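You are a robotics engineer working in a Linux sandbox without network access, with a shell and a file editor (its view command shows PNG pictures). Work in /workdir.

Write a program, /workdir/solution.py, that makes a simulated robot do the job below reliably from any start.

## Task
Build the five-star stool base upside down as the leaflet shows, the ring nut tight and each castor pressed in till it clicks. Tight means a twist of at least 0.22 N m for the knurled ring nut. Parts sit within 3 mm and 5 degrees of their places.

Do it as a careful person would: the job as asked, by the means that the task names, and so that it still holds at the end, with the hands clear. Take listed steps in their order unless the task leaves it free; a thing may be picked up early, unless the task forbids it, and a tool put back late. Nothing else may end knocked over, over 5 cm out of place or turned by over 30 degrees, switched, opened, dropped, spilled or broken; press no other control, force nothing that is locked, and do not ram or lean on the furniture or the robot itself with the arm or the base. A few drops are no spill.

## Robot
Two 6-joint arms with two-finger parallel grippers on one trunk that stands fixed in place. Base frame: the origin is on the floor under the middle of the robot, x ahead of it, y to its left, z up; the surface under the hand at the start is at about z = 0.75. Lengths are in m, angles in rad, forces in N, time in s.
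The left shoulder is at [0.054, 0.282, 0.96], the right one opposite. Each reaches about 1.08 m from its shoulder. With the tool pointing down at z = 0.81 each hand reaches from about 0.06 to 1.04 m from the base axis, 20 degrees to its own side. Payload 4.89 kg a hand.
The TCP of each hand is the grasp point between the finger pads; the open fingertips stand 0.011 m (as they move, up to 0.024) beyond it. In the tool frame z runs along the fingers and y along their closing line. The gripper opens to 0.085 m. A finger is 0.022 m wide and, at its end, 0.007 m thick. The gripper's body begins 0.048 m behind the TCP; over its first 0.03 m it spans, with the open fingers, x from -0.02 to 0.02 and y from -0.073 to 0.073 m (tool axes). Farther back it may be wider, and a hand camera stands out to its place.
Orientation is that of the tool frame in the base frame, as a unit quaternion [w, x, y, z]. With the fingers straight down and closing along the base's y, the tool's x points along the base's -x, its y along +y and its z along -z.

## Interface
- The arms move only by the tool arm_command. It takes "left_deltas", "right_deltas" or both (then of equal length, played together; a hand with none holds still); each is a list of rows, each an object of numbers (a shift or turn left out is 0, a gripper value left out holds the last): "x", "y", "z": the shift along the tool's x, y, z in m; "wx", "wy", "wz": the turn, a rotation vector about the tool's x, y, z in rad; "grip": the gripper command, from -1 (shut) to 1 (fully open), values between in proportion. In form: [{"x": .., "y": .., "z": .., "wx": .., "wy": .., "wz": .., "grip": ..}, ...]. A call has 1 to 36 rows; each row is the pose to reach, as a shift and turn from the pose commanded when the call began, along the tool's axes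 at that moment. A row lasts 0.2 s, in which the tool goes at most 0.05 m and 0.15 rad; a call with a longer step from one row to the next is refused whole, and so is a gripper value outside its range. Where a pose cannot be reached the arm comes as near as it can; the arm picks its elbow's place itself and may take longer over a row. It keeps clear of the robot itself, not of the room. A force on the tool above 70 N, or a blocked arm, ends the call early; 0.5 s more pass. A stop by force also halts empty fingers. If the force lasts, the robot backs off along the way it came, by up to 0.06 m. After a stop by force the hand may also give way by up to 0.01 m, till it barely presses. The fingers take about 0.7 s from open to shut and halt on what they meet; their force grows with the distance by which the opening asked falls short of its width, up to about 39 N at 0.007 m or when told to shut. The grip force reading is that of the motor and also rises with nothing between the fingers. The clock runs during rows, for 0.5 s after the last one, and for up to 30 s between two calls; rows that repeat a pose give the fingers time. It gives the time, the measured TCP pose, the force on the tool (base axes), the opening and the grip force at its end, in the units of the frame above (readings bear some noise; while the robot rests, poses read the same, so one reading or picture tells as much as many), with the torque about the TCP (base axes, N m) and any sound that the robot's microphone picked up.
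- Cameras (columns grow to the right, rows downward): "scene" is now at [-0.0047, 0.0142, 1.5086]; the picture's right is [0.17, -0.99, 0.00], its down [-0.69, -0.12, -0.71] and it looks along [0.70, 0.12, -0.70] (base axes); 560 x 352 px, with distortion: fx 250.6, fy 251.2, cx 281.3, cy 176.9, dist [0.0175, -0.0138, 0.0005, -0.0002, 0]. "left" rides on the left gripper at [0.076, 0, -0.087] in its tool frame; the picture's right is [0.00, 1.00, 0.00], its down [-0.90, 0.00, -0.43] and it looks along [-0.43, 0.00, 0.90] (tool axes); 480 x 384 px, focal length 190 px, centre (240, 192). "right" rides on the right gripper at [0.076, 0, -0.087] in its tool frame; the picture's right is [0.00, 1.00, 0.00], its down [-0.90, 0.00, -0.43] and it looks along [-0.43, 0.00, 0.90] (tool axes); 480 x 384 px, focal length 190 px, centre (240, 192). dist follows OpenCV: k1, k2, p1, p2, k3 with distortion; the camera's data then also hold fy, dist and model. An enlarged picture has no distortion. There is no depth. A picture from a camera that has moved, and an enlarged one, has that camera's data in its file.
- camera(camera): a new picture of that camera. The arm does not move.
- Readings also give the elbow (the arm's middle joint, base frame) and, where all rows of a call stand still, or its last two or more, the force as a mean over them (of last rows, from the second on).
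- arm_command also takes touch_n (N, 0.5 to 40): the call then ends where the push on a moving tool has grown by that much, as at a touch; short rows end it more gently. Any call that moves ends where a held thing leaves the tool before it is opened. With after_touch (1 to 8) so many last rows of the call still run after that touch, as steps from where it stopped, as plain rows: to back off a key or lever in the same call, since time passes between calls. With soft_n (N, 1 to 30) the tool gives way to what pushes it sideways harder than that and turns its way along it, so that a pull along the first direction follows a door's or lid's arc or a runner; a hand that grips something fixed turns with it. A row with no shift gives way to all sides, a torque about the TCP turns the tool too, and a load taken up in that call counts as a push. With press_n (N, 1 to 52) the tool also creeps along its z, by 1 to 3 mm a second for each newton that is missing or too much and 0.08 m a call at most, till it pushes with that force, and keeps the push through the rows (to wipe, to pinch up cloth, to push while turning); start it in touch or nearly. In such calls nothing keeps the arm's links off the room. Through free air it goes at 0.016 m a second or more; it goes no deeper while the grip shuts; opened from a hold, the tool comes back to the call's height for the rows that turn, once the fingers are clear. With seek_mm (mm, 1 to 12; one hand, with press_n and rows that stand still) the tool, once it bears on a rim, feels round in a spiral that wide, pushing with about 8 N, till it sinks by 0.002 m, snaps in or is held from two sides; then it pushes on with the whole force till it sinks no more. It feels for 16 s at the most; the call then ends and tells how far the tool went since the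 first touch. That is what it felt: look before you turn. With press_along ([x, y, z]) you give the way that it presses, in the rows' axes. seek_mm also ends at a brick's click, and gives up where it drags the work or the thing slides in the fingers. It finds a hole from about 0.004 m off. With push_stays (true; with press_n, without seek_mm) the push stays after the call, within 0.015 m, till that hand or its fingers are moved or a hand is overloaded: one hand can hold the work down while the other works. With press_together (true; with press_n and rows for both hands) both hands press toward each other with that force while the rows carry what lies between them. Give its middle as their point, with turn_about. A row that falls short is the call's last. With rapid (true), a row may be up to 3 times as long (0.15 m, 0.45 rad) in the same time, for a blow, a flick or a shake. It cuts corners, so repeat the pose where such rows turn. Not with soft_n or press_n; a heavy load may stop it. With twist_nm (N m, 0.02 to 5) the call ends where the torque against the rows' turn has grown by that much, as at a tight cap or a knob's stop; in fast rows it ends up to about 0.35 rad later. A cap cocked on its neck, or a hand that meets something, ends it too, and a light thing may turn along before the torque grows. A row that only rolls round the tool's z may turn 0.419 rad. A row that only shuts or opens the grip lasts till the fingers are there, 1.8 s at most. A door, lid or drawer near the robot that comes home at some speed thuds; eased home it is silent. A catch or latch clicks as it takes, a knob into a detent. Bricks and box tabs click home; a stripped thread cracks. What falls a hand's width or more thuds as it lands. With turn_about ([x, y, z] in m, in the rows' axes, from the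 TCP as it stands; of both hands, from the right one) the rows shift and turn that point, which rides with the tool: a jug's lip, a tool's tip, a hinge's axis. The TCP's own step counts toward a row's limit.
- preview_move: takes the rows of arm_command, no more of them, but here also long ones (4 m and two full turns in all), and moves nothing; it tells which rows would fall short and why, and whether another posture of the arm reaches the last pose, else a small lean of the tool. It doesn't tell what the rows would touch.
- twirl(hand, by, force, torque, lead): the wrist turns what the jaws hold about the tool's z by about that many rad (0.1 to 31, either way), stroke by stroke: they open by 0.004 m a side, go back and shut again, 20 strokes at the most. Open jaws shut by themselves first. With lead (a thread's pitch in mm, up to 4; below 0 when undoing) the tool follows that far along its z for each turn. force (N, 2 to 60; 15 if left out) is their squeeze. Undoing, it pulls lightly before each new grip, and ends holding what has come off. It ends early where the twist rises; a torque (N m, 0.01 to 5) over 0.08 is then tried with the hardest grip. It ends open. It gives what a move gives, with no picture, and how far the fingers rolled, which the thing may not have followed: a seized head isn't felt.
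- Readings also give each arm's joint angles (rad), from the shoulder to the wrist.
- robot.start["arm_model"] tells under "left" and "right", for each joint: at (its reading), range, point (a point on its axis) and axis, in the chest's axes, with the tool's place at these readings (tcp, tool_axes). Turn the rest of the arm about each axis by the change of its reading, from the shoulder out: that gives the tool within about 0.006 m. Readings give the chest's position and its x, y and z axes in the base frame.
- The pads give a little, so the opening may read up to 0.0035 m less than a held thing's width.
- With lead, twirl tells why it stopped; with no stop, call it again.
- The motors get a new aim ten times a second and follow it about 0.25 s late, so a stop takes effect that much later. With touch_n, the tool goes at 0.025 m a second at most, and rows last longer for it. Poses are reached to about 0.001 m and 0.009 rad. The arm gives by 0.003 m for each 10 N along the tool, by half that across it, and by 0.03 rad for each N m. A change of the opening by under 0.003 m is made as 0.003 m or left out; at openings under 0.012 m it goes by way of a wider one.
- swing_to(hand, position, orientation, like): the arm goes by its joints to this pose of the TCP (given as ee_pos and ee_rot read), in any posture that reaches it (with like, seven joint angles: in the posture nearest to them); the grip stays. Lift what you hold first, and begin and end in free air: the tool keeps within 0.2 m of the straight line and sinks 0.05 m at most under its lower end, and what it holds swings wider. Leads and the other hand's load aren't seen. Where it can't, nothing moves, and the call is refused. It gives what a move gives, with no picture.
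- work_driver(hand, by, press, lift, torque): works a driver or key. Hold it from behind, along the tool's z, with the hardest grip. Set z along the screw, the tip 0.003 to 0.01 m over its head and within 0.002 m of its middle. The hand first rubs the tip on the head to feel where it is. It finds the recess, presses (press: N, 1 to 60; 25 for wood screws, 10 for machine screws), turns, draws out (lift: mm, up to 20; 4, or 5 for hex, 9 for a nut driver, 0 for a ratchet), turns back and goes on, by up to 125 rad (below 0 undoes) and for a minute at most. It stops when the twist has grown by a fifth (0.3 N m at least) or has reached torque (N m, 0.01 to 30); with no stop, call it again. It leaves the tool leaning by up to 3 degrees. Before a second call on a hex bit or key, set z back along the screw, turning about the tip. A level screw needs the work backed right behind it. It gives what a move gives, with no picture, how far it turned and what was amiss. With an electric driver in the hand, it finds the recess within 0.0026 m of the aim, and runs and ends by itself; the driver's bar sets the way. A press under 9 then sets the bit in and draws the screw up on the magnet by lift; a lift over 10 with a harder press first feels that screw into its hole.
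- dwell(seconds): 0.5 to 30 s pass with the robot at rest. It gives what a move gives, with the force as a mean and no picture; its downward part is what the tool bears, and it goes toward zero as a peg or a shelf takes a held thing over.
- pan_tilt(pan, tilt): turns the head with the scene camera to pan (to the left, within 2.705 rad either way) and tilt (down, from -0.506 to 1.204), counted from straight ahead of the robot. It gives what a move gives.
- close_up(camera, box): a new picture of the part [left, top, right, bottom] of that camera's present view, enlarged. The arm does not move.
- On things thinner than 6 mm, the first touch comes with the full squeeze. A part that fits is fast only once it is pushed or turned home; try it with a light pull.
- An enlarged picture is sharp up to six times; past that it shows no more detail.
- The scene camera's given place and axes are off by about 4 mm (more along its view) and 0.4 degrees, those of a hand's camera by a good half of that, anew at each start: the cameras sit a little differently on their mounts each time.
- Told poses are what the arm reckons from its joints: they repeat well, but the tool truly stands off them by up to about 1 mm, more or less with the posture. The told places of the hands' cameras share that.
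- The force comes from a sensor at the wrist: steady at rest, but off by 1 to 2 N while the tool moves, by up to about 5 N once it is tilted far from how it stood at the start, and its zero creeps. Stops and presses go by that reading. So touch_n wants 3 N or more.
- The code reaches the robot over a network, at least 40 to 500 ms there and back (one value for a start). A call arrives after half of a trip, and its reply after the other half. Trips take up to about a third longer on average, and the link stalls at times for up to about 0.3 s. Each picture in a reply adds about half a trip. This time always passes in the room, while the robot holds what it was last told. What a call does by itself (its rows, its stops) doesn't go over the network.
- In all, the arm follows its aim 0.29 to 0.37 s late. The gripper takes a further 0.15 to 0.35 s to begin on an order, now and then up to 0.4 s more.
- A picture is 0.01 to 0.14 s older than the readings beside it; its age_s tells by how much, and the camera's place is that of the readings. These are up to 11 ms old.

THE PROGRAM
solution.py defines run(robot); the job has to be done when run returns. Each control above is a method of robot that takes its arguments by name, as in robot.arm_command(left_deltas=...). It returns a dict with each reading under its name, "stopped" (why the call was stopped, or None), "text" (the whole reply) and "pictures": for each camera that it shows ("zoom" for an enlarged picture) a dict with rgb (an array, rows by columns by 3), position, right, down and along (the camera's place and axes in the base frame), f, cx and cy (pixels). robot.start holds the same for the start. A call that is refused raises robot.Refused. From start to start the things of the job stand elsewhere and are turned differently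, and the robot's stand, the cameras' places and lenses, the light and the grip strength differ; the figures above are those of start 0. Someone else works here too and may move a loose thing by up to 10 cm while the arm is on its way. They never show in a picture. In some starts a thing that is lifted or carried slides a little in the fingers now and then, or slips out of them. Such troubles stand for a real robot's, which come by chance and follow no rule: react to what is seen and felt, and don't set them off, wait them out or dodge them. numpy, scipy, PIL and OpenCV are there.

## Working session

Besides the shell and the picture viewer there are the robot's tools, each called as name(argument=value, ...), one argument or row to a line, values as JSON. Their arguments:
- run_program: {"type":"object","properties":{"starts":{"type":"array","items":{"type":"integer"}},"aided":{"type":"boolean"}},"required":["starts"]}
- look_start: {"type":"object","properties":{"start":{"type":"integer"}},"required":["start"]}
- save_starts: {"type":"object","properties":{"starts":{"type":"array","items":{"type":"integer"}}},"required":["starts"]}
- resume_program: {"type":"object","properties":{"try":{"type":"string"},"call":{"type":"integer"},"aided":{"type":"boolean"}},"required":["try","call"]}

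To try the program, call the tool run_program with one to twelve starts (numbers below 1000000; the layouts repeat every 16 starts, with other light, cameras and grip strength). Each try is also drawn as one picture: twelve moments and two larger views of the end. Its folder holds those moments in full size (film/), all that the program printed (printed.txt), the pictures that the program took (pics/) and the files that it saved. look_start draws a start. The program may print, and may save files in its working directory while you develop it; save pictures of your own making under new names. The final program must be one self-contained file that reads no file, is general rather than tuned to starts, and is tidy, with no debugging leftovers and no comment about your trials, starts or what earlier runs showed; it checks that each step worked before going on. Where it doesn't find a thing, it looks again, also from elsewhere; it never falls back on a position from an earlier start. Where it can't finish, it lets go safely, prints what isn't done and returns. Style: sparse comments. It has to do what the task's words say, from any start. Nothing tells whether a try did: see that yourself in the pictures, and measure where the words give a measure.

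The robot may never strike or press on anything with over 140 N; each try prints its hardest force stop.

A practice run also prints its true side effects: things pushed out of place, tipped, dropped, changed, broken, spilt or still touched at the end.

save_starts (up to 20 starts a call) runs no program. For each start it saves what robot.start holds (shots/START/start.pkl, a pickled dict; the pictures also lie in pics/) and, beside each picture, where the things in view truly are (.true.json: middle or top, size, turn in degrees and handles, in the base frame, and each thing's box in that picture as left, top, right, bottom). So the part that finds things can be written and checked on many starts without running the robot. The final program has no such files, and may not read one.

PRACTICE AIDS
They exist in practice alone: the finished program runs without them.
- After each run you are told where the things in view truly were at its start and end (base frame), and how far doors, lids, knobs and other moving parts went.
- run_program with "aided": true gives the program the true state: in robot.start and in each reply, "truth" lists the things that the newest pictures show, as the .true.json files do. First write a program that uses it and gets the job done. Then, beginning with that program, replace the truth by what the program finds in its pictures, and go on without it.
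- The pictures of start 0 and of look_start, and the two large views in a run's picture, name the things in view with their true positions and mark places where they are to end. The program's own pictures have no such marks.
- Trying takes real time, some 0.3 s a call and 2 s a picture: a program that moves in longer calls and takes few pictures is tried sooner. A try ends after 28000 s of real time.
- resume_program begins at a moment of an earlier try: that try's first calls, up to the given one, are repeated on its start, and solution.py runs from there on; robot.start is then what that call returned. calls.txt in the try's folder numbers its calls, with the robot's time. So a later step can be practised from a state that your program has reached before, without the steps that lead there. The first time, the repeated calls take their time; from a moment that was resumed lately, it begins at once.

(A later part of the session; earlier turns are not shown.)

```bash
cd /workdir && sed -n 621,1170p solution.py
```

```text
    return support(shape, pose, views)


def rank(shape, view, attitude, places, blur):
    """How well the outline matches with the part's middle at each of these nearby places."""
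    centre = places.mean(axis=0)
    pose = shift(centre) @ attitude @ shift(-shape.middle)
    edges = shape.sketch(apply(inv(pose), view.eye))
    points, _, normals = view.trace(pose, edges)
    maps = view.nearness(blur * view.scale(centre))
    bins = np.rint(np.arctan2(normals[:, 1], normals[:, 0]) / np.pi * BINS).astype(np.int32) % BINS
    axes = view.pose[:3, :3]
    body, moves = np.float32((points - view.eye) @ axes), np.float32((places - centre) @ axes)
    zoom = np.float32(view.f) / (moves[:, 2:] + body[:, 2])
    u, v = (((moves[:, k, None] + body[:, k]) * zoom + np.float32(view.centre[k] + 1.5))
            .clip(0, int(view.size[k]) + 1).astype(np.int32) for k in (0, 1))
    values = maps.take((bins * maps.shape[1] + v) * maps.shape[2] + u)
    return values.sum(axis=1) / np.maximum((values >= 0).sum(axis=1), 0.8 * len(edges)) / 100


def propose(shape, view, trials, blur):
    """Rough matches, best first, from (attitude, places) trials."""
    rough = []
    for attitude, places in trials:
        scores = rank(shape, view, attitude, places, blur)
        rough.append(Match(shift(places[scores.argmax()]) @ attitude @ shift(-shape.middle), scores.max()))
    return sorted(rough, key=lambda match: -match.score)


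def apart(shape, a, b):
    """How far two poses of a part differ, in mm at its ends."""
    ends = shape.middle + shape.radius * np.array([Z, -Z] if shape.round else [X, -X, Y, Z])
    return norm(apply(a, ends) - apply(b, ends), axis=1).max()


def distinct(shape, matches, count):
    kept = []
    for match in matches:
        if all(apart(shape, match.pose, other.pose) > 0.15 * shape.radius + 2 for other in kept):
            kept.append(match)
            if len(kept) == count:
                break
    return kept


def best_of(matches):
    return max(matches, key=lambda match: match.weight, default=Match())


def track(shape, views, attitudes, places, spread=FREE, tries=3):
    """The best match among these attitudes and places of the part's middle, refined."""
    rough = propose(shape, views[0], [(attitude, places) for attitude in attitudes], 0.45 * shape.grain)
    return best_of(fit(shape, match.pose, views, spread) for match in distinct(shape, rough, tries))


def settle(shape, match, views, spread=FREE):
    """Improves a match by trying tilts, turns and shifts round it, as far as the spread allows."""
    free = spread[3] > 0.1
    yaws = (0,) if shape.round else (0, -5 / shape.radius, 5 / shape.radius)
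    tilts = leans(7, 16) if free else leans()
    for _ in range(3):
        middle = apply(match.pose, shape.middle)
        attitudes = [lean @ turn(Z * yaw) @ attitude_of(match.pose) for lean in tilts for yaw in yaws]
        depths = (0, -5, 5) if spread is FREE else (0,)
        places = np.vstack([middle + disc(10, 0.6 * shape.grain) + unit(middle - views[0].eye) * d for d in depths])
        twins = shape.twins if middle[2] < TABLE + 50 else ()
        twin = track(shape, views, [attitude_of(match.pose) @ twin for twin in twins], middle[None], spread, 4)
        before, match = match, best_of([match, track(shape, views, attitudes, places, spread, 4)])
        if twin.weight > 1.08 * match.weight:
            match = twin
        if match.weight <= 1.05 * before.weight:
            break
    return match


def pivoted(shape, pose, tool, views):
    """The best match of a held part, which may have slid and turned between the pads, or a castor on its axle."""
    hinges = [(apply(tool, Z * 12), tool[:3, 1])]
    if shape is CASTOR and abs(pose[:3, 1] @ tool[:3, 1]) < 0.9:
        hinges.append((apply(pose, shape.middle), pose[:3, 1]))
    turned = [about(point, axis * angle * DEG) @ pose for point, axis in hinges for angle in range(-33, 34, 6)]
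    steady = fit(shape, pose, views)
    match = best_of([steady] + [fit(shape, start, views) for start in turned])
    if match.score < 0.8:
        places = apply(shift(apply(pose, shape.middle)) @ attitude_of(views[0].pose), disc(14, 0.6 * shape.grain))
        slid = track(shape, views, map(attitude_of, turned), places, tries=4)
        match = settle(shape, best_of([match, slid]), views)
    doubt = 0.05 + 0.3 * norm(bend(match.pose[:3, 2], steady.pose[:3, 2]))
    return steady if steady.weight > (1 - doubt) * match.weight else match


def flattened(shape, match, views):
    """The match made level, where the pictures bear that out as well."""
    up = max((match.pose[:3, :3] @ up for up in shape.ups), key=lambda v: v[2])
    middle, attitude = apply(match.pose, shape.middle), turn(bend(up, Z)) @ attitude_of(match.pose)
    flat = track(shape, views, [attitude], middle + disc(5, 1), LEVEL)
    return flat if flat.weight > 0.9 * match.weight else match


# ---------------------------------------------------------------- what lies on the bench

Seat = namedtuple('Seat', 'parent place')


class Thing:
    def __init__(self, shape, pose):
        self.shape, self.pose = shape, pose
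        self.seat, self.home = None, False

    @property
    def middle(self):
        return apply(self.pose, self.shape.middle)

    @property
    def hull(self):
        return apply(self.pose, self.shape.hull)


class Bench:
    """The known things, and the search for those that are missing."""
    AREA = (480, 1160), (-600, 950)

    def __init__(self):
        self.things, self.mishaps = [], []

    def all(self, *shapes):
        return [thing for thing in self.things if thing.shape in shapes]

    def loose(self, *shapes):
        return [thing for thing in self.all(*shapes) if thing.seat is None]

    def seated(self, *shapes):
        return [thing for thing in self.all(*shapes) if thing.seat]

    def open_seats(self, shape):
        holder, places = SEATS[shape]
        return [Seat(parent, place) for parent in self.seated(holder) for place in places
                if not any(other.seat.parent is parent and other.seat.place is place for other in self.seated(shape))]

    def failures(self, thing):
        """The tool poses at which work on a thing at this place has failed."""
        return [tool for tool in self.mishaps if norm(tool[:3, 3] - thing.middle) < 22 + 0.2 * thing.shape.radius]

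    def insets(self, points):
        """How far the points are within the bench's front, right, back and left edges."""
        x, y, _ = np.moveaxis(points - self.all(CASTOR_BOARD)[0].middle, -1, 0)
        return x + 224, y + 393, 420 - x, 1000 - y

    def bare(self, view, known):
        """Where the view shows the bench's top, and none of the known things."""
        rows, columns = np.indices(view.rgb.shape[:2])
        inset = joined(*self.insets(view.ground(np.column_stack([columns.ravel(), rows.ravel()]), TABLE)))
        return (inset.reshape(rows.shape) > 14) & ~np.any([view.silhouette(thing.hull) for thing in known], axis=0)

    def floor(self, points):
        probes = points * (1, 1, 0) + Z * TABLE
        raised = [board.shape.distance(board.pose, probes) < 0 for board in self.all(LEG_BOARD, CASTOR_BOARD)]
        return TABLE + BOARD * np.any(raised, axis=0) + 0 * points[..., 2]

    def room(self, points, skip=(), radii=0.0):
        """The distance from each point to the nearest thing, reckoned up to 40 mm."""
        room = np.minimum(points[..., 2] - TABLE, 40 + radii)
        for thing in self.things:
            if thing not in skip:
                offsets = points - thing.middle
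                near = np.einsum('...i,...i', offsets, offsets) < (1.2 * thing.shape.radius + 40 + radii) ** 2
                if near.any():
                    room[near] = np.minimum(room[near], thing.shape.distance(thing.pose, points[near]))
        return room - radii

    def cells(self, shape, views, effort):
        """Patches of the bench where the colours allow the part, each with its best view."""
        grid = np.meshgrid(*(np.arange(*span, shape.grain) for span in self.AREA), 0.0)
        places = np.stack(grid, axis=-1).reshape(-1, 3)
        if shape is LEAFLET:
            places = places[self.insets(places)[0] > 420]
        places[:, 2] = self.floor(places) - shape.bottom(shape.rests[0] @ shift(-shape.middle))
        known = self.all(LEAFLET, *KIT) if effort < 2 else self.all(LEAFLET)
        choice = np.argmax([view.merit(places, shape) for view in views], axis=0)
        for k, view in enumerate(views):
            mine = places[(choice == k) & (view.inset(places) > 8)]
            if len(mine):
                bare = shape not in KIT or self.bare(view, known)
                mine = mine[(view.share(shape, mine, bare) > shape.cover * (0.7 if effort else 1))
                            & (view.share(shape, mine, bare, 5 * shape.radius) < 0.7)]
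                mine = mine[~view.screened(mine)] if shape in KIT else mine
            for other in self.all(LEAFLET if shape in KIT else LEG_BOARD):
                mine = mine[other.shape.distance(other.pose, mine) > 1.6 * shape.grain]
            labels = (mine[:, :2] // (16 * shape.grain)) @ (1000, 1)
            for label in np.unique(labels):
                yield view, mine[labels == label]

    def searches(self, shape, views, effort):
        """Views, each with (attitude, places) trials. More effort takes in tumbled and half hidden parts."""
        rests = shape.tumbles if effort else shape.rests
        heights = [-shape.bottom(rest @ shift(-shape.middle)) + (0, 4, 25)[effort] for rest in rests]
        for view, places in self.cells(shape, views, effort):
            pixels, floor = view.project(places), self.floor(places)[:, None]
            levels = [view.ground(pixels, floor + height) for height in heights]
            yield view, [(yaw @ rest, raised) for rest, raised in zip(rests, levels) for yaw in shape.yaws]
        for berth in self.berths(shape) if shape in KIT else ():
            poses = [berth @ yaw for yaw in shape.yaws] if shape is CASTOR else [berth]
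            yield best_views(views, shape, berth)[0], [(attitude_of(pose), apply(pose, shape.middle) + disc(6, 2))
                                                       for pose in poses]

    def berths(self, shape):
        """The poses in which a seat or a holder can keep the part."""
        holders = [board.pose @ shift(x, y, 12) for board in self.all(CASTOR_BOARD) for x, y, *_ in HOLDERS]
        return [seat.parent.pose @ seat.place for seat in self.open_seats(shape)] + holders * (shape is CASTOR)

    def rested(self, shape, pose, eye):
        """The pose slid along the line of sight to where the part bears on something."""
        steps = np.arange(-70, 50)[:, None] * unit(apply(pose, shape.middle) - eye)
        free = self.room(apply(pose, shape.hull) + steps[:, None]).min(axis=1) > -1
        return shift(min(steps[:-1][free[:-1] & ~free[1:]], key=norm, default=0 * Z)) @ pose

    def grounded(self, shape, pose, eye):
        """The pose slid along the line of sight down to the bench or board, if it seems to hover just over it."""
        points, ray = apply(pose, shape.edges[:, :3]), apply(pose, shape.middle) - eye
        height = (points[:, 2] - self.floor(points)).min()
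        return shift(ray * height / -ray[2]) @ pose if 0 < height < 7 else pose

    def find(self, shape, count, views, effort=0):
        """Adds parts of that shape from the views until there are so many."""
        missing = count - len(self.all(shape))
        if missing < 1:
            return True
        rough = [match for view, trials in self.searches(shape, views, effort)
                 for match in distinct(shape, propose(shape, view, trials, 0.5 * shape.grain), 2)]
        reaches = shape.grain * np.array([1.3, 1, 0.8, 0.6, 0.5, 0.4, 0.3, 0.2])
        fine = []
        for pose, *_ in sorted(rough, key=lambda match: -match.score)[:12 + 8 * missing]:
            seen = best_views(views, shape, pose)
            pose = self.rested(shape, pose, seen[0].eye) if effort else pose
            pose, score, _ = fit(shape, pose, seen, NEAR if shape in KIT else FLAT, reaches)
            thing = Thing(shape, pose)
            if score > (0.35 if shape in KIT else 0.55) and seen[0].share(shape, thing.middle[None]) > 0.6 * shape.cover:
                fine.append((score - 0.05 * len(self.failures(thing)), thing, seen[0]))
        looks = missing + 5
        for score, thing, view in sorted(fine, key=lambda entry: -entry[0]):
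            if looks and len(self.all(shape)) < count and self.vacant(thing):
                looks -= 1
                thing.pose, score, _ = self.refine(thing, view)
                if score > (0.6 if shape is SLEEVE or shape not in KIT else 0.7 - 0.04 * effort) and self.vacant(thing):
                    self.things.append(thing)
        return count - len(self.all(shape)) < missing and self.find(shape, count, views, effort)

    def refine(self, thing, view):
        """A closer match of a new find; that of a part is from an enlarged picture."""
        shape = thing.shape
        if shape not in KIT:
            return best_of(fit(shape, shift(step) @ thing.pose, [view], FLAT) for step in disc(9, 6))
        view = view.hand.look(around(thing.middle, shape.radius + 20))
        match = self.match(thing, view, NEAR)
        if shape is CASTOR and match.score < 0.7:
            attitudes = [yaw @ tumble for tumble in shape.tumbles for yaw in shape.yaws]
            match = best_of([match, track(shape, [view], attitudes, thing.middle + disc(15, 2.4), NEAR, 8)])
        # A sleeve is so plain that print or a bevel can pass for one.
        mirage = shape is SLEEVE and match.weight < 45 and view.contrast(SLEEVE, match.pose) < 0.33
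        return Match(match.pose) if mirage or match.weight < shape.radius else match

    def match(self, thing, view, spread):
        view.screens[1:] = [(other.shape, other.pose) for other in self.all(*KIT) if other is not thing]
        shape = thing.shape
        if thing is view.hand.load:
            match = pivoted(shape, thing.pose, view.hand.pose, [view])
        else:
            match = best_of(fit(shape, shift(step) @ thing.pose, [view], spread) for step in disc(5 * (spread is STEADY), 1.6))
            match = settle(shape, match, [view], spread)
            match = flattened(shape, match, [view]) if spread in (FREE, NEAR) else match
            if shape is SLEEVE and not thing.seat:
                match = match._replace(pose=self.grounded(shape, match.pose, view.eye))
        return match

    def vacant(self, thing):
        """Whether the part keeps out of all others."""
        return all(np.mean(other.shape.distance(other.pose, thing.hull) < -1) < 0.2
                   and (other.shape is not thing.shape or norm(other.middle - thing.middle) > min(0.8 * thing.shape.radius, 24))
                   for other in self.all(*KIT) if other is not thing)

    def follow_star(self, view):
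        """Moves what is built so far to where the view shows it."""
        star, core = self.seated(*KIT), self.seated(PLATE) or self.seated(HUB)
        shape, middle = core[0].shape, core[0].middle
        match = best_of(track(shape, [view], shape.yaws, middle + spot + disc(45, 3), FLAT, 2) for spot in disc(125, 60))
        if match.score < 0.5:
            return False

        def fitness(angle):
            move = shift(apply(match.pose, shape.middle)[:2] - middle[:2], 0) @ about(middle, Z * angle)
            return sum(rank(part.shape, view, attitude_of(move @ part.pose), apply(move, [part.middle]), 3)[0]
                       for part in star), move

        move = max(map(fitness, np.arange(-36, 36) * DEG), key=lambda entry: entry[0])[1]
        for part in star:
            part.pose = move @ part.pose
        return True

    def displace(self, thing, pose):
        """Gives a thing a new pose; what sits in it goes along."""
        for other in self.seated(*KIT):
            if other.seat.parent is thing:
                self.displace(other, pose @ inv(thing.pose) @ other.pose)
        thing.pose = pose


# ---------------------------------------------------------------- arms

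DOWN = np.diag([-1.0, 1, -1, 1])
OPEN = 85.2
FOCUS = np.array([15, 0, 125.0])
Posture = namedtuple('Posture', 'slack roll links')


class Setback(Exception):
    """A step did not work, and may be tried again."""


def fingertip(gap):
    """How far the fingertips stand beyond the TCP."""
    return np.sqrt(57.15 ** 2 - (gap / 2 - 5.9) ** 2) - 32.85


class Gripper(Shape):
    middle, radius = np.array([0, 0, -25.0]), 90.0
    BODY = [(0, 0, -120, 44), (0, 0, -175, 48), (-42, 0, -103, 24), (82, 0, -101, 23), (52, 0, -110, 18)]

    def __init__(self, gap):
        self.side, self.tip = gap / 2, fingertip(gap)
        finger = [(x, out, back, 0) for x in (-11, -4, 4, 11) for out, back in
                  [(0, 0), (7, 0), (14, 7), (5, 12), (14, 18), (5, 26), (14, 32)]]
        finger += [(x, out, back, 7) for x in (-10, 10) for out, back in [(12, 48), (26, 57), (28, 80)]]
        balls = [(x, s * (self.side + out), self.tip - back, r) for x, out, back, r in finger for s in (-1, 1)]
        self.balls = np.array(balls + [(0, y, -70, 24) for y in (-25, 25)] + self.BODY)

    def solid(self, x, y, z):
        out, back = np.abs(y) - self.side, self.tip - z
        return joined(common(np.abs(x) - 11.5, slab(out, 0, 15), slab(back, 0, 50)),
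                      common(np.abs(x) - 19, out - 36, 36 - back, self.side * (34 - back) / 60 - out),
                      common(np.abs(x) - 30, np.abs(y) - 45, z + 48))


class Hand:
    def __init__(self, robot, name, side):
        self.robot, self.name, self.side = robot, name, side
        self.base = np.array([60, 420 * side, 960])
        self.mount, self.cast = np.eye(4), None
        self.calibrated = self.parked = False
        self.load = self.hold = self.source = None
        self.read(robot.start)
        self.lens = robot.start['pictures'][name]
        self.camera = inv(self.pose) @ camera_pose(self.lens)

    def read(self, reply):
        w, x, y, z = reply[self.name + '_ee_rot']
        self.pose = frame(*Rotation.from_quat([x, y, z, w]).as_matrix().T,
                          1000 * np.array(reply[self.name + '_ee_pos']))
        self.gap = 1000 * reply[self.name + '_finger_gap']
        self.force = np.array(reply[self.name + '_contact_force'])
        self.torque = np.array(reply[self.name + '_wrist_torque'])
        self.stopped = reply.get('stopped')
        self.clicked = any(sound in str(reply.get('heard')) for sound in ('snap', 'click'))
        if self.load:
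            self.load.pose = self.pose @ self.hold

    def wrist(self, origins, axes):
        """The wrist's middle, the axis of the arm's pitch joints, and that of its fifth joint."""
        wrist = origins - 242 * axes - self.base
        bearing = (np.arctan2(wrist[:, 1], wrist[:, 0])
                   + self.side * np.arcsin(np.minimum(134 / norm(wrist[:, :2], axis=1), 1)))
        pitch = np.column_stack([-np.sin(bearing), np.cos(bearing), 0 * bearing])
        return wrist, pitch, unit(np.cross(axes, pitch))

    def posture(self, poses):
        """For a stack of poses: the reach to spare, the last joint's angle, and points of the links."""
        x, z = poses[:, :3, 0], poses[:, :3, 2]
        wrist, pitch, fifth = self.wrist(poses[:, :3, 3], z)
        bend = wrist - 100 * fifth
        end = bend + 134 * self.side * pitch
        span = norm(end, axis=1, keepdims=True)
        elbow = end / 2 + np.cross(end / span, pitch) * np.sqrt(np.maximum(408.5 ** 2 - span ** 2 / 4, 0))
        links = [wrist, bend, (bend + end) / 2, end, (3 * end + elbow) / 4, (end + elbow) / 2]
        roll = np.arctan2((np.cross(z, fifth) * x).sum(axis=1), -(fifth * x).sum(axis=1))
        return Posture(817 - span[:, 0], roll, np.stack(links, axis=1) + self.base)

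    def route(self, goal):
        """Close-set poses from here to the goal, within the last joint's range."""
        ends = np.array([self.pose, goal])
        rolls = self.posture(ends).roll
        way, swing = norm(goal[:3, 3] - self.pose[:3, 3]), norm(goal[:3, 2] - self.pose[:3, 2])
        rows = int(max(way / 44, np.hypot(1.25 * swing, np.ptp(rolls)) / 0.125)) + 1
        origins, z, roll = (np.linspace(a, b, 3 * rows + 1) for a, b in (ends[:, :3, 3], ends[:, :3, 2], rolls[:, None]))
        z = unit(z)
        fifth = self.wrist(origins, z)[2]
        x = np.cross(z, fifth) * np.sin(roll) - fifth * np.cos(roll)
        return np.array([frame(*columns) for columns in zip(x, np.cross(z, x), z, origins)])

    def move(self, *poses, gap=None, pace=48.0, swing=0.145, **options):
        """Goes through the poses, by at most pace and swing a row. Tells whether it got there unstopped."""
        path = [self.pose]
        for pose in poses:
            start = path[-1]
            way, spin = pose[:3, 3] - start[:3, 3], rotvec(inv(start) @ pose)
            count = int(max(norm(way) / pace, norm(spin) / swing)) + 1
            path += [shift(way * k / count) @ start @ turn(spin * k / count) for k in range(1, count + 1)]
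        for first in range(0, len(path) - 1, 36):
            steps = inv(path[first]) @ path[first + 1:first + 37]
            rows = [dict(zip(('x', 'y', 'z', 'wx', 'wy', 'wz'), np.r_[step[:3, 3] / 1000, rotvec(step)].tolist()))
                    for step in steps]
            if gap is not None:
                rows[0]['grip'] = float(np.clip(2 * gap / OPEN - 1, -1, 1))
            self.read(self.robot.arm_command(**{self.name + '_deltas': rows}, **options))
            if self.load and 'left the tool' in str(self.stopped):
                name, self.load = self.load.shape.name, None
                raise Setback(f'a {name} slipped out of the fingers')
            if self.stopped:
                return False
        return True

    def grip(self, gap):
        self.move(self.pose, gap=gap)

    def at(self, pose):
        return norm(pose[:3, 3] - self.pose[:3, 3]) < 3

    def align(self, pose):
        for _ in range(3):
            if not self.move(pose):
                return False
            if np.all(np.abs(pose[:3, 3] - self.pose[:3, 3]) < (0.6, 0.6, 1.5)):
                break
        return self.at(pose)

    def lower_sight(self, height):
        """Corrects the camera's mount along the line of sight, so that things show that much lower."""
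        ray = apply(inv(self.camera), FOCUS)
        self.mount = shift(ray * -height / ((self.pose @ self.camera)[2, :3] @ ray)) @ self.mount

    def look(self, points=None):
        """A picture of the camera's whole field, or enlarged to these points."""
        if points is None:
            picture = self.robot.camera(camera=self.name)['pictures'][self.name]
        else:
            size = np.array(np.shape(self.lens['rgb'])[1::-1])
            local = apply(inv(self.pose @ self.camera @ self.mount), points)
            pixels = np.clip(local[:, :2] / np.maximum(local[:, 2:], 1) * self.lens['f'] + size / 2, 0, size)
            half = size / 2 * max((np.ptp(pixels, axis=0) / size).max(), 0.17)
            centre = np.clip((pixels.min(axis=0) + pixels.max(axis=0)) / 2, half, size - half)
            box = np.clip([centre - half, centre + half], 0, size).ravel().tolist()
            picture = self.robot.close_up(camera=self.name, box=box)['pictures']['zoom']
        view = View(picture, self)
        view.screens = [(Gripper(self.gap), self.pose)]
        return view


# ---------------------------------------------------------------- grips and their choice

Grip = namedtuple('Grip', 'pose width cost')
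Plan = namedtuple('Plan', 'cost hand thing grip opening seat goal')


def pinch(contact, attitude, width, depth, cost=0.0, aside=0.0):
    """A grip, in the part's frame, whose fingertips reach that deep past the point of contact."""
    return Grip(shift(contact) @ attitude @ shift(aside, 0, depth - fingertip(width)), width, cost)


def tilted(degrees):
    return DOWN @ turn(Y * degrees * DEG)


def rim_grips(width, height, floor, cost=0.0):
    return [pinch(Z * height, spin @ tilted(tilt), width,
                  (height - floor - 11 * abs(np.sin(tilt * DEG))) / np.cos(tilt * DEG), cost + abs(tilt) / 20)
            for spin in spins(15) for tilt in (0, -10, 10, -20, 20, -30, 30, -40, 40)]


def leg_grips():
    """Grips from above, shallow ones for a leg that has fallen over, and lengthwise on the boss of a crowded one."""
    for x, tilt, flip in product((105, 88, 125), (0, -15, 15, -30, 30), spins(180)):
        half, height, cost = LEG.half_width(x), LEG.height(x), abs(x - 105) / 30 + abs(tilt) / 20
        yield pinch((x, 0, 19), tilted(tilt) @ flip, 28.3, 11, cost)
        for roll, y, z, width in (-84, half, height / 2, height), (84, -half, height / 2, height), (180, 0, 0, 28.3):
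            yield pinch((x, y, z), turn(X * roll * DEG) @ tilted(tilt) @ flip, width, 5.5, cost)
    for tilt, yaw, flip in product((0, -15, 15), (90, 70, 110), spins(180)):
        attitude = turn(Z * yaw * DEG) @ tilted(tilt) @ flip
        yield pinch((193, 0, 30), attitude, 30.5, 3 - abs(tilt) / 7, 5 + (abs(tilt) + abs(yaw - 90)) / 15)


def sleeve_grips():
    """Grips end to end, on the tube of a sleeve that stands on its head, and on the flange."""
    yield from (pinch(Z * 11.75, spin @ turn(X * side * 90 * DEG), 23.5, 1, 2) for spin in spins(10) for side in (-1, 1))
    for spin, tilt in product(spins(15), range(-170, 181, 10)):
        if abs(tilt) > 130:
            yield pinch(Z * 9, spin @ tilted(tilt), 16, 4)
        elif abs(tilt) > 25:
            yield from (pinch(Z * 21.75, spin @ tilted(tilt), 23, 3.5, aside=aside) for aside in (0, -2, 2))
        else:
            yield pinch(Z * 21.75, spin @ tilted(tilt), 23, 5)


def keeps_off(grip, points):
    return min(Gripper(grip.width + play).distance(grip.pose, points).min() for play in (0, 18)) > 2


def stem_grips():
    """Grips for a castor whose wheels have rolled out of reach."""
    grips = [pinch(Z * 5.5, spin @ tilted(tilt), 10.8, 6, 6) for spin in spins(15) for tilt in range(90, 271, 15)]
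    return [grip for grip in grips if keeps_off(grip, CASTOR.hull[CASTOR.hull[:, 2] > 18])]


def tread_grips():
    """Grips across the wheels' rims, for a castor that lies on its side."""
    stem = np.vstack([ring(9.2 if z > 18 else 5.5, z)[:, :3] for z in range(0, 43, 3)])
    for face, bearing, tilt, depth, flip in product((-1, 1), range(-180, 180, 20), (0, 15, 30, 42, 52),
                                                    (12, 2), spins(180)):
        skew = min(abs(bearing), 180 - abs(bearing))
        if skew <= 60:
            attitude = turn(Y * bearing * DEG) @ turn(X * face * 90 * DEG) @ turn(Z * face * 90 * DEG)
            closing = attitude[:3, 1] * -np.sign(attitude[2, 1].round(3))
            hood, other = 29.3 * np.cos(max(8 - skew, 0) * DEG), max(29.3 * np.cos((8 + skew) * DEG), 25)
            grip = pinch(CASTOR.middle + closing * (hood - other) / 2, attitude @ tilted(tilt) @ flip,
                         hood + other, depth, 1.5 + skew / 60 + (12 - depth) / 20)
            if keeps_off(grip, stem):
                yield grip


PRESS_GRIP = pinch(Z * 58, DOWN, 49, 15)
FORKS = [pinch((x, 0, 24), tilted(tilt) @ turn(Z * np.pi), 2 * LEG.half_width(x) + 4.5, 9)
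         for x in (160, 145) for tilt in (25, 32, 40)]
GRIPS = {
    HUB: rim_grips(44.8, 54, 41),
    LEG: [*leg_grips()],
    PLATE: rim_grips(55.4, 12, 5.5),
    NUT: rim_grips(56.5, 10, 3) + rim_grips(56.5, 10, 5.5, 1.0),
    SLEEVE: [*sleeve_grips()],
    CASTOR: [PRESS_GRIP, *tread_grips(), *stem_grips(),
             *(pinch(CASTOR.middle, spin @ tilted(tilt), 49, 13, 1 + side)
               for side, spin in enumerate(spins(180)) for tilt in range(-162, 163, 9))],
}


def squared_up(thing):
    """The thing's pose; a round one's is turned about its axis till its y axis is level."""
    z = thing.pose[:3, 2]
    if not thing.shape.round or norm(z[:2]) < 0.05:
        return thing.pose
    y = unit(np.cross(Z, z))
    return frame(np.cross(y, z), y, z, thing.pose[:3, 3])
```

```bash
cd /workdir && sed -n 1171,1500p solution.py
```

```text
def blind(hand, shape, grip):
    """Whether the hand's camera could not line the held part up with its seat."""
    eye = apply(grip.pose, hand.camera[:3, 3])
    if shape is LEG:
        return eye[0] > grip.pose[0, 3] or grip.pose[0, 3] > 150
    if shape is SLEEVE:
        return not 28 * DEG < np.arccos(unit(eye)[2]) < 50 * DEG
    return shape is CASTOR and CASTOR.hides(ring(11.5, -4)[:, :3], eye).mean() > 0.4


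class Planner:
    def __init__(self, bench, hands):
        self.bench, self.hands = bench, hands
        self.site = self.due = None

    def clearance(self, hand, poses, gap, skip=()):
        balls = Gripper(gap).balls
        return np.minimum(self.bench.room(apply(poses, balls[:, :3]), skip, balls[:, 3]).min(axis=1),
                          self.bench.room(hand.posture(poses).links, skip, 68.0).min(axis=1))

    def strain(self, hand, poses, rise=50):
        """How awkward these poses are for the arm; infinite where it can't work in them."""
        low, high = hand.posture(poses), hand.posture(shift(Z * rise) @ poses)
        slack, tilt = np.minimum(low.slack, high.slack), np.pi - tilt_of(poses)
        cost = (tilt / 0.7) ** 2 + np.maximum(1 - slack / 40, 0) + np.maximum(np.abs(low.roll) - 2.4, 0) * 2
        front, right, *_ = self.bench.insets(low.links)
        # What stands beside the bench is unknown, so the links stay over the bench or before it.
        clear = np.all((right > 48) | (front < -46), axis=1)
        return np.where(clear & (slack > 8) & (np.abs(low.roll) < 2.95) & (tilt < 56 * DEG), cost, np.inf)

    def eased(self, hand, tool, pivot):
        """The pose, leant about the pivot as far as it takes to suit the arm."""
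        tools = shift(pivot) @ np.array(leans(*range(4, 50, 4))) @ shift(-pivot) @ tool
        return require(list(tools[np.isfinite(self.strain(hand, tools, 20))]), 'a place is out of reach')[0]

    def effort(self, hand, poses, width, skip):
        """The cost of opening and shutting round that width at each pose, and the opening to use."""
        cost, opening = self.strain(hand, poses), np.zeros(len(poses))
        able = np.isfinite(cost)
        if able.any():
            shut, narrow, wide = (self.clearance(hand, poses[able], width + play, skip) for play in (0, 8, 18))
            roomy = wide > np.minimum(shut, 4)
            room = np.minimum(shut, narrow)
            cost[able] += np.where(room > 1, 3 / np.maximum(room, 1), np.inf) + 0.5 * ~roomy
            opening[able] = width + np.where(roomy, 18, 8)
        return cost, opening

    def picks(self, hand, thing):
        """Plans without a goal yet, cheapest first."""
        grips = GRIPS[thing.shape]
        thing.pose = squared_up(thing)
        poses = thing.pose @ np.array([grip.pose for grip in grips])
        slant = np.abs(poses[:, 2, 1])
        keep = np.flatnonzero(slant < (0.2 if thing.shape.round else 0.45))
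        plans = []
        for width in {grips[k].width for k in keep}:
            alike = [k for k in keep if grips[k].width == width]
            cost, opening = self.effort(hand, poses[alike], width, [thing])
            cost += 2 * slant[alike] + np.maximum(-poses[alike, 2, 0], 0) + hand.parked
            for tool in self.bench.failures(thing):
                cost += 3 + 3 * np.all(np.abs((poses[alike] * tool)[:, :3, 1:3].sum(axis=1)) > 0.93, axis=1)
            cost += 0.1 * np.abs(hand.posture(poses[alike]).roll - hand.posture(hand.pose[None]).roll)
            plans += [Plan(c + grips[k].cost, hand, thing, grips[k], o, None, None)
                      for k, c, o in zip(alike, cost, opening) if np.isfinite(c)]
        return sorted(plans, key=lambda plan: plan.cost)

    def best(self, things, goals):
        """The cheapest plan for one of the things and one of the goals, each a cost, a seat and a pose."""
        best = Plan(np.inf, *[None] * 6)
        picks = [pick for hand in self.hands for thing in things for pick in self.picks(hand, thing) if goals]
        costs = np.array([cost for cost, _, _ in goals])
        poses = np.array([shift(Z * 10 * bool(seat)) @ pose for _, seat, pose in goals])
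        for pick in sorted(picks, key=lambda plan: plan.cost):
            if pick.cost >= best.cost:
                break
            if goals[0][1] and blind(pick.hand, pick.thing.shape, pick.grip):
                continue
            hand, tools = pick.hand, poses @ pick.grip.pose
            roll = hand.posture(tools).roll - hand.posture((pick.thing.pose @ pick.grip.pose)[None]).roll
            across = -hand.side * poses[:, 1, 3] * (goals[0][1] is not None)
            base = pick.cost + costs + 0.1 * np.abs(roll) + (across - across.min()) / 250
            least = base + self.strain(hand, tools)
            hopeful = [k for k in np.argsort(least)[:24] if least[k] < best.cost - 0.3]
            if hopeful:
                cost = base[hopeful] + self.effort(hand, tools[hopeful], pick.grip.width, [pick.thing])[0]
                if cost.min() < best.cost:
                    _, seat, goal = goals[hopeful[cost.argmin()]]
                    best = pick._replace(cost=cost.min(), seat=seat, goal=goal)
        return best if best.hand else None

    def fork(self, hand):
        """A leg on the hand's side of the star that it can hold, with the grip and the opening."""
        legs = sorted(self.bench.seated(LEG), key=lambda leg: -hand.side * leg.middle[1])
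        for leg, grip in product(legs[:2], FORKS):
            (cost,), (opening,) = self.effort(hand, (leg.pose @ grip.pose)[None], grip.width, [leg])
            if cost < 3:
                return leg, grip, opening

    def choose_site(self):
        """A place for the star, clear of the boards, where the left hand reaches every leg and socket."""
        hub, boards = self.bench.all(HUB)[0], self.bench.all(LEG_BOARD, CASTOR_BOARD)
        between = np.mean([board.pose[:3, 3] for board in boards], axis=0)
        front = min(board.hull[:, 0].min() for board in boards)
        sites = [shift(between[0] + x, between[1] + y, TABLE) @ spin
                 for x in range(-80, 1, 10) for y in range(-40, 61, 20) for spin in spins(4, 72)]

        def cost(site):
            legs = site @ np.array(spins(72))
            tools = np.vstack([legs @ GRIPS[LEG][0].pose, legs @ shift(193, 0, 20) @ PRESS_GRIP.pose])
            sockets = apply(legs, (193, 0, 4))
            room = min(board.shape.distance(board.pose, sockets).min() for board in boards)
            return (self.strain(self.hands[0], tools).max() + max(60 - room, 0) / 15
                    + max(front - sockets[:, 0].min(), 0) / 20 + norm(site[:3, 3] - hub.pose[:3, 3]) / 1000)

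        self.site = min(sites, key=cost)

    def from_star(self, points):
        """How far the points are from where the whole star stands or is to stand."""
        site = next((hub.pose for hub in self.bench.seated(HUB)), self.site)
        points = points * (1, 1, 0) + Z * (TABLE + 10)
        return joined(HUB.distance(site, points) - 15, *(LEG.distance(site @ spin, points) for spin in spins(72)))

    def in_the_way(self):
        """Loose parts that lie where the star is to stand; legs only once the others are gone."""
        things = [thing for thing in self.bench.loose(*KIT)
                  if thing.shape is not HUB and self.from_star(thing.hull).min() < 22]
        return [thing for thing in things if thing.shape is not LEG] or things

    def seats(self, shape):
        """The goals that are open to a part of that shape."""
        if shape is HUB:
            return [(0, None, self.site @ spin) for spin in spins(72)]
        return [(0, seat, seat.parent.pose @ seat.place @ spin)
                for seat in self.bench.open_seats(shape) for spin in spins(360 if shape is LEG else 15)]

    def free_places(self, thing):
        """Ways to lay the thing on the bench clear of the star, the cheaper the handier for the left hand."""
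        shape, left, taken = thing.shape, self.hands[0], [thing.middle]

        def room(points):
            points = points * (1, 1, 0) + Z * TABLE
            return joined(self.from_star(points), *(other.shape.distance(other.pose, points + Z * z)
                                                    for other in self.bench.things for z in (4, 25) if other is not thing))

        spots = self.site[:3, 3] + disc(320, 20)
        spots = spots[spots[:, 0] > self.site[0, 3] - 150 + shape.radius]
        margins = room(spots) - min(shape.radius, 35)
        costs = 30 / np.maximum(margins, 1) + norm(spots - left.base, axis=1) / 400
        for k in np.argsort(costs):
            if margins[k] > 24 and all(norm(spots[k] - other) > 60 for other in taken):
                taken.append(spots[k])
                for (rest, cost), spin in product(shape.landings, spins(15)):
                    pose = spin @ rest @ shift(-shape.middle)
                    pose = shift(spots[k] - Z * shape.bottom(pose)) @ pose
                    if shape is LEG:
                        upright = shift(spots[k]) @ spin @ shift(-LEG.middle * X)
                        cost += self.strain(left, (upright @ GRIPS[LEG][0].pose)[None])[0]
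                    if cost < np.inf and (shape.radius < 35 or room(apply(pose, shape.hull)).min() > 23):
                        yield costs[k] + cost + 2 * unit(spots[k] - left.base) @ pose[:3, 2], None, pose

    def onward(self, castor, poses):
        """For each pose of the castor, the cost of taking it from there to a seat."""
        costs = np.full(len(poses), 16.0)
        seats = np.array([shift(Z * 10) @ pose for _, _, pose in self.seats(CASTOR)[::2]])
        for hand, grip in product(self.hands, GRIPS[CASTOR]):
            if grip.pose[2, 2] < -0.55 and not blind(hand, CASTOR, grip):
                tools = poses @ grip.pose
                cost = grip.cost + self.effort(hand, seats @ grip.pose, grip.width, [castor])[0].min()
                able = (np.abs(tools[:, 2, 1]) < 0.2) & (cost + self.strain(hand, tools) < costs - 0.5)
                costs[able] = np.minimum(costs[able], cost + self.effort(hand, tools[able], grip.width, [castor])[0])
        return costs

    def aside(self, things):
        """A plan that lays one of the things on a free place."""
        for thing in sorted(things, key=lambda thing: len(self.bench.failures(thing))):
            goals = list(self.free_places(thing))
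            if goals and thing.shape is self.due is CASTOR:
                later = self.onward(thing, np.array([pose for _, _, pose in goals]))
                goals = [(cost + more, None, pose) for (cost, _, pose), more in zip(goals, later - later.min())]
            if plan := self.best([thing], goals):
                return plan

    def neighbours(self, things):
        def nearness(other):
            return min(norm(other.middle - thing.middle) for thing in things)

        return sorted((other for other in self.bench.loose(*KIT) if 0 < nearness(other) < 100), key=nearness)

    def plan(self, things):
        """Takes one of the things to its seat if it is due, or else aside, or else clears a neighbour away."""
        return (things[0].shape is self.due and self.best(things, self.seats(self.due))
                or self.aside(things) or self.aside(self.neighbours(things)))


# ---------------------------------------------------------------- the job

LEAD = 3.0 / (2 * np.pi)
TIGHT = 0.4
VIEWPOINTS = [(555, 470, -150), (555, 500, -120), (720, 320, -180), (540, 420, -200), (700, 540, -70), (580, 540, -80)]


def lifted(pose, height):
    """The tool drawn off upward, in the plane of its pads."""
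    return shift(unit(Z - pose[2, 1] * pose[:3, 1]) * height) @ pose


def screw(hand, angle, swing, **options):
    steps = np.linspace(0, angle, int(angle / swing) + 2)[1:]
    return hand.move(*[hand.pose @ shift(Z * a * LEAD) @ turn(Z * a) for a in steps], swing=0.4, **options)


def trailing(castor, tools):
    """These tool poses, once they have swivelled the castor to trail away from the hub."""
    outward, trail = castor.seat.parent.seat.parent.pose[:3, 0], castor.pose[:3, 0]
    return about(castor.pose[:3, 3], Z * np.arctan2(np.cross(trail, outward)[2], trail @ outward)) @ tools


def seems_seated(thing, seat):
    error = inv(seat.parent.pose @ seat.place) @ thing.pose
    return (norm(error[:2, 3]) < 7 and error[2, 3] < 7 and tilt_of(error) < 12 * DEG
            and (thing.shape is not LEG or error[0, 0] > 0.99))


def require(condition, trouble):
    if not condition:
        raise Setback(trouble)
    return condition


def require_seated(thing, condition):
    if not condition:
        thing.seat, thing.home = None, False
        raise Setback(f'a {thing.shape.name} is not in its seat')


class Job:
    def __init__(self, robot):
        self.robot = robot
        self.hands = self.left, self.right = Hand(robot, 'left', 1), Hand(robot, 'right', -1)
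        self.bench = Bench()
        self.planner = Planner(self.bench, self.hands)
        self.doubts = 1
        self.viewpoints = cycle(VIEWPOINTS)

    # moving

    def travel(self, hand, goal, gap=None):
        """Goes to the goal, as low as what lies on the way allows."""
        path = hand.route(goal)
        for height in np.arange(path[:, 2, 3].min(), 1100, 8):
            path[:, 2, 3] = np.maximum(path[:, 2, 3], height)
            room = self.planner.clearance(hand, path, max(gap or 0, hand.gap), [hand.load]).min()
            if hand.load:
                room = min(room, self.bench.room(apply(path @ hand.hold, hand.load.shape.hull), [hand.load]).min())
            if room > (16 if hand.load else 30):
                break
        require(hand.move(path[0], *path[::3], path[-1], goal, gap=gap), 'the way was not clear')

    def park(self, hand, parked=True):
        """Takes the hand out to its side or back in, passing before the bench."""
        if hand.parked != parked:
            self.travel(hand, shift(400, 50 + 220 * hand.side, 1150) @ DOWN)
            if parked:
                self.travel(hand, shift(410, 50 + 670 * hand.side, 1150) @ DOWN)
            hand.parked = parked

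    def use(self, hand):
        self.park(self.right if hand is self.left else self.left)
        self.park(hand, False)

    def release(self, hand, opening):
        hand.load = None
        hand.grip(opening)
        hand.move(lifted(hand.pose, 45), pace=25)

    # looking

    def view_from(self, hand, place, target=None, tilt=-10):
        tool = shift(place) @ tilted(tilt) @ shift(-hand.camera[:3, 3])
        self.travel(hand, tool if target is None else self.planner.eased(hand, tool, target), OPEN)

    def overview(self):
        """Wide and enlarged pictures of the whole bench, each time from other viewpoints."""
        wide, tiles = [], []
        x, *across = next(self.viewpoints)
        for hand, y, middle in sorted(zip(self.hands, across, (490, -130)), key=lambda entry: entry[0].parked):
            self.park(hand, False)
            self.view_from(hand, (x, y, 1446 - 0.3 * x), tilt=x / 16 - 45)
            wide.append(hand.look())
            hand.cast = wide[-1].cast()
            tiles += [hand.look(np.array([(ahead, middle + side + half, TABLE + 20) for half in (-215, 215)]))
                      for ahead in (625, 900) for side in (-160, 160)]
        return wide, tiles

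    def survey(self, counts):
        """Looks over the whole bench, forgets the parts that have gone, and finds so many of each."""
        bench, (wide, tiles) = self.bench, self.overview()
        for shape in LEG_BOARD, CASTOR_BOARD:
            require(bench.find(shape, 1, wide), f'the {shape.name} was not found')
        bench.find(LEAFLET, 1, wide)
        for thing in bench.loose(*KIT):
            if fit(thing.shape, thing.pose, best_views(tiles + wide, thing.shape, thing.pose), LEVEL).score < 0.7:
                bench.things.remove(thing)
        for effort, shape in product(range(3), sorted(counts, key=lambda shape: -shape.radius)):
            if effort < 2 or self.doubts > 1 and shape is self.planner.due and not bench.loose(shape):
                bench.find(shape, counts[shape], tiles + wide, effort)

    def check_star(self):
        """Finds again what is built so far."""
        self.use(self.left)
        centre = self.bench.seated(HUB)[0].middle
        self.view_from(self.left, (centre[0] - 70, centre[1], 1200))
        view = self.left.look(centre + disc(300, 100))
        require(self.bench.follow_star(view), 'the base was not found')
        for leg in self.bench.seated(LEG):
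            self.measure(leg, view, FLAT)

    def measure(self, thing, view, spread=FREE, doubt=2.5):
        match = self.bench.match(thing, view, spread)
        expected = thing.home and norm(apply(match.pose, thing.shape.middle) - thing.middle) < doubt
        found = match.score > (0.42 if expected else 0.62)
        if found:
            self.bench.displace(thing, match.pose)
        return found

    def inspect(self, hand, thing, spread=FREE):
        return self.measure(thing, hand.look(around(thing.middle, thing.shape.radius + 12)), spread)

    def search_near(self, thing):
        """Looks round the place where the thing was, and gives what it finds of that kind."""
```

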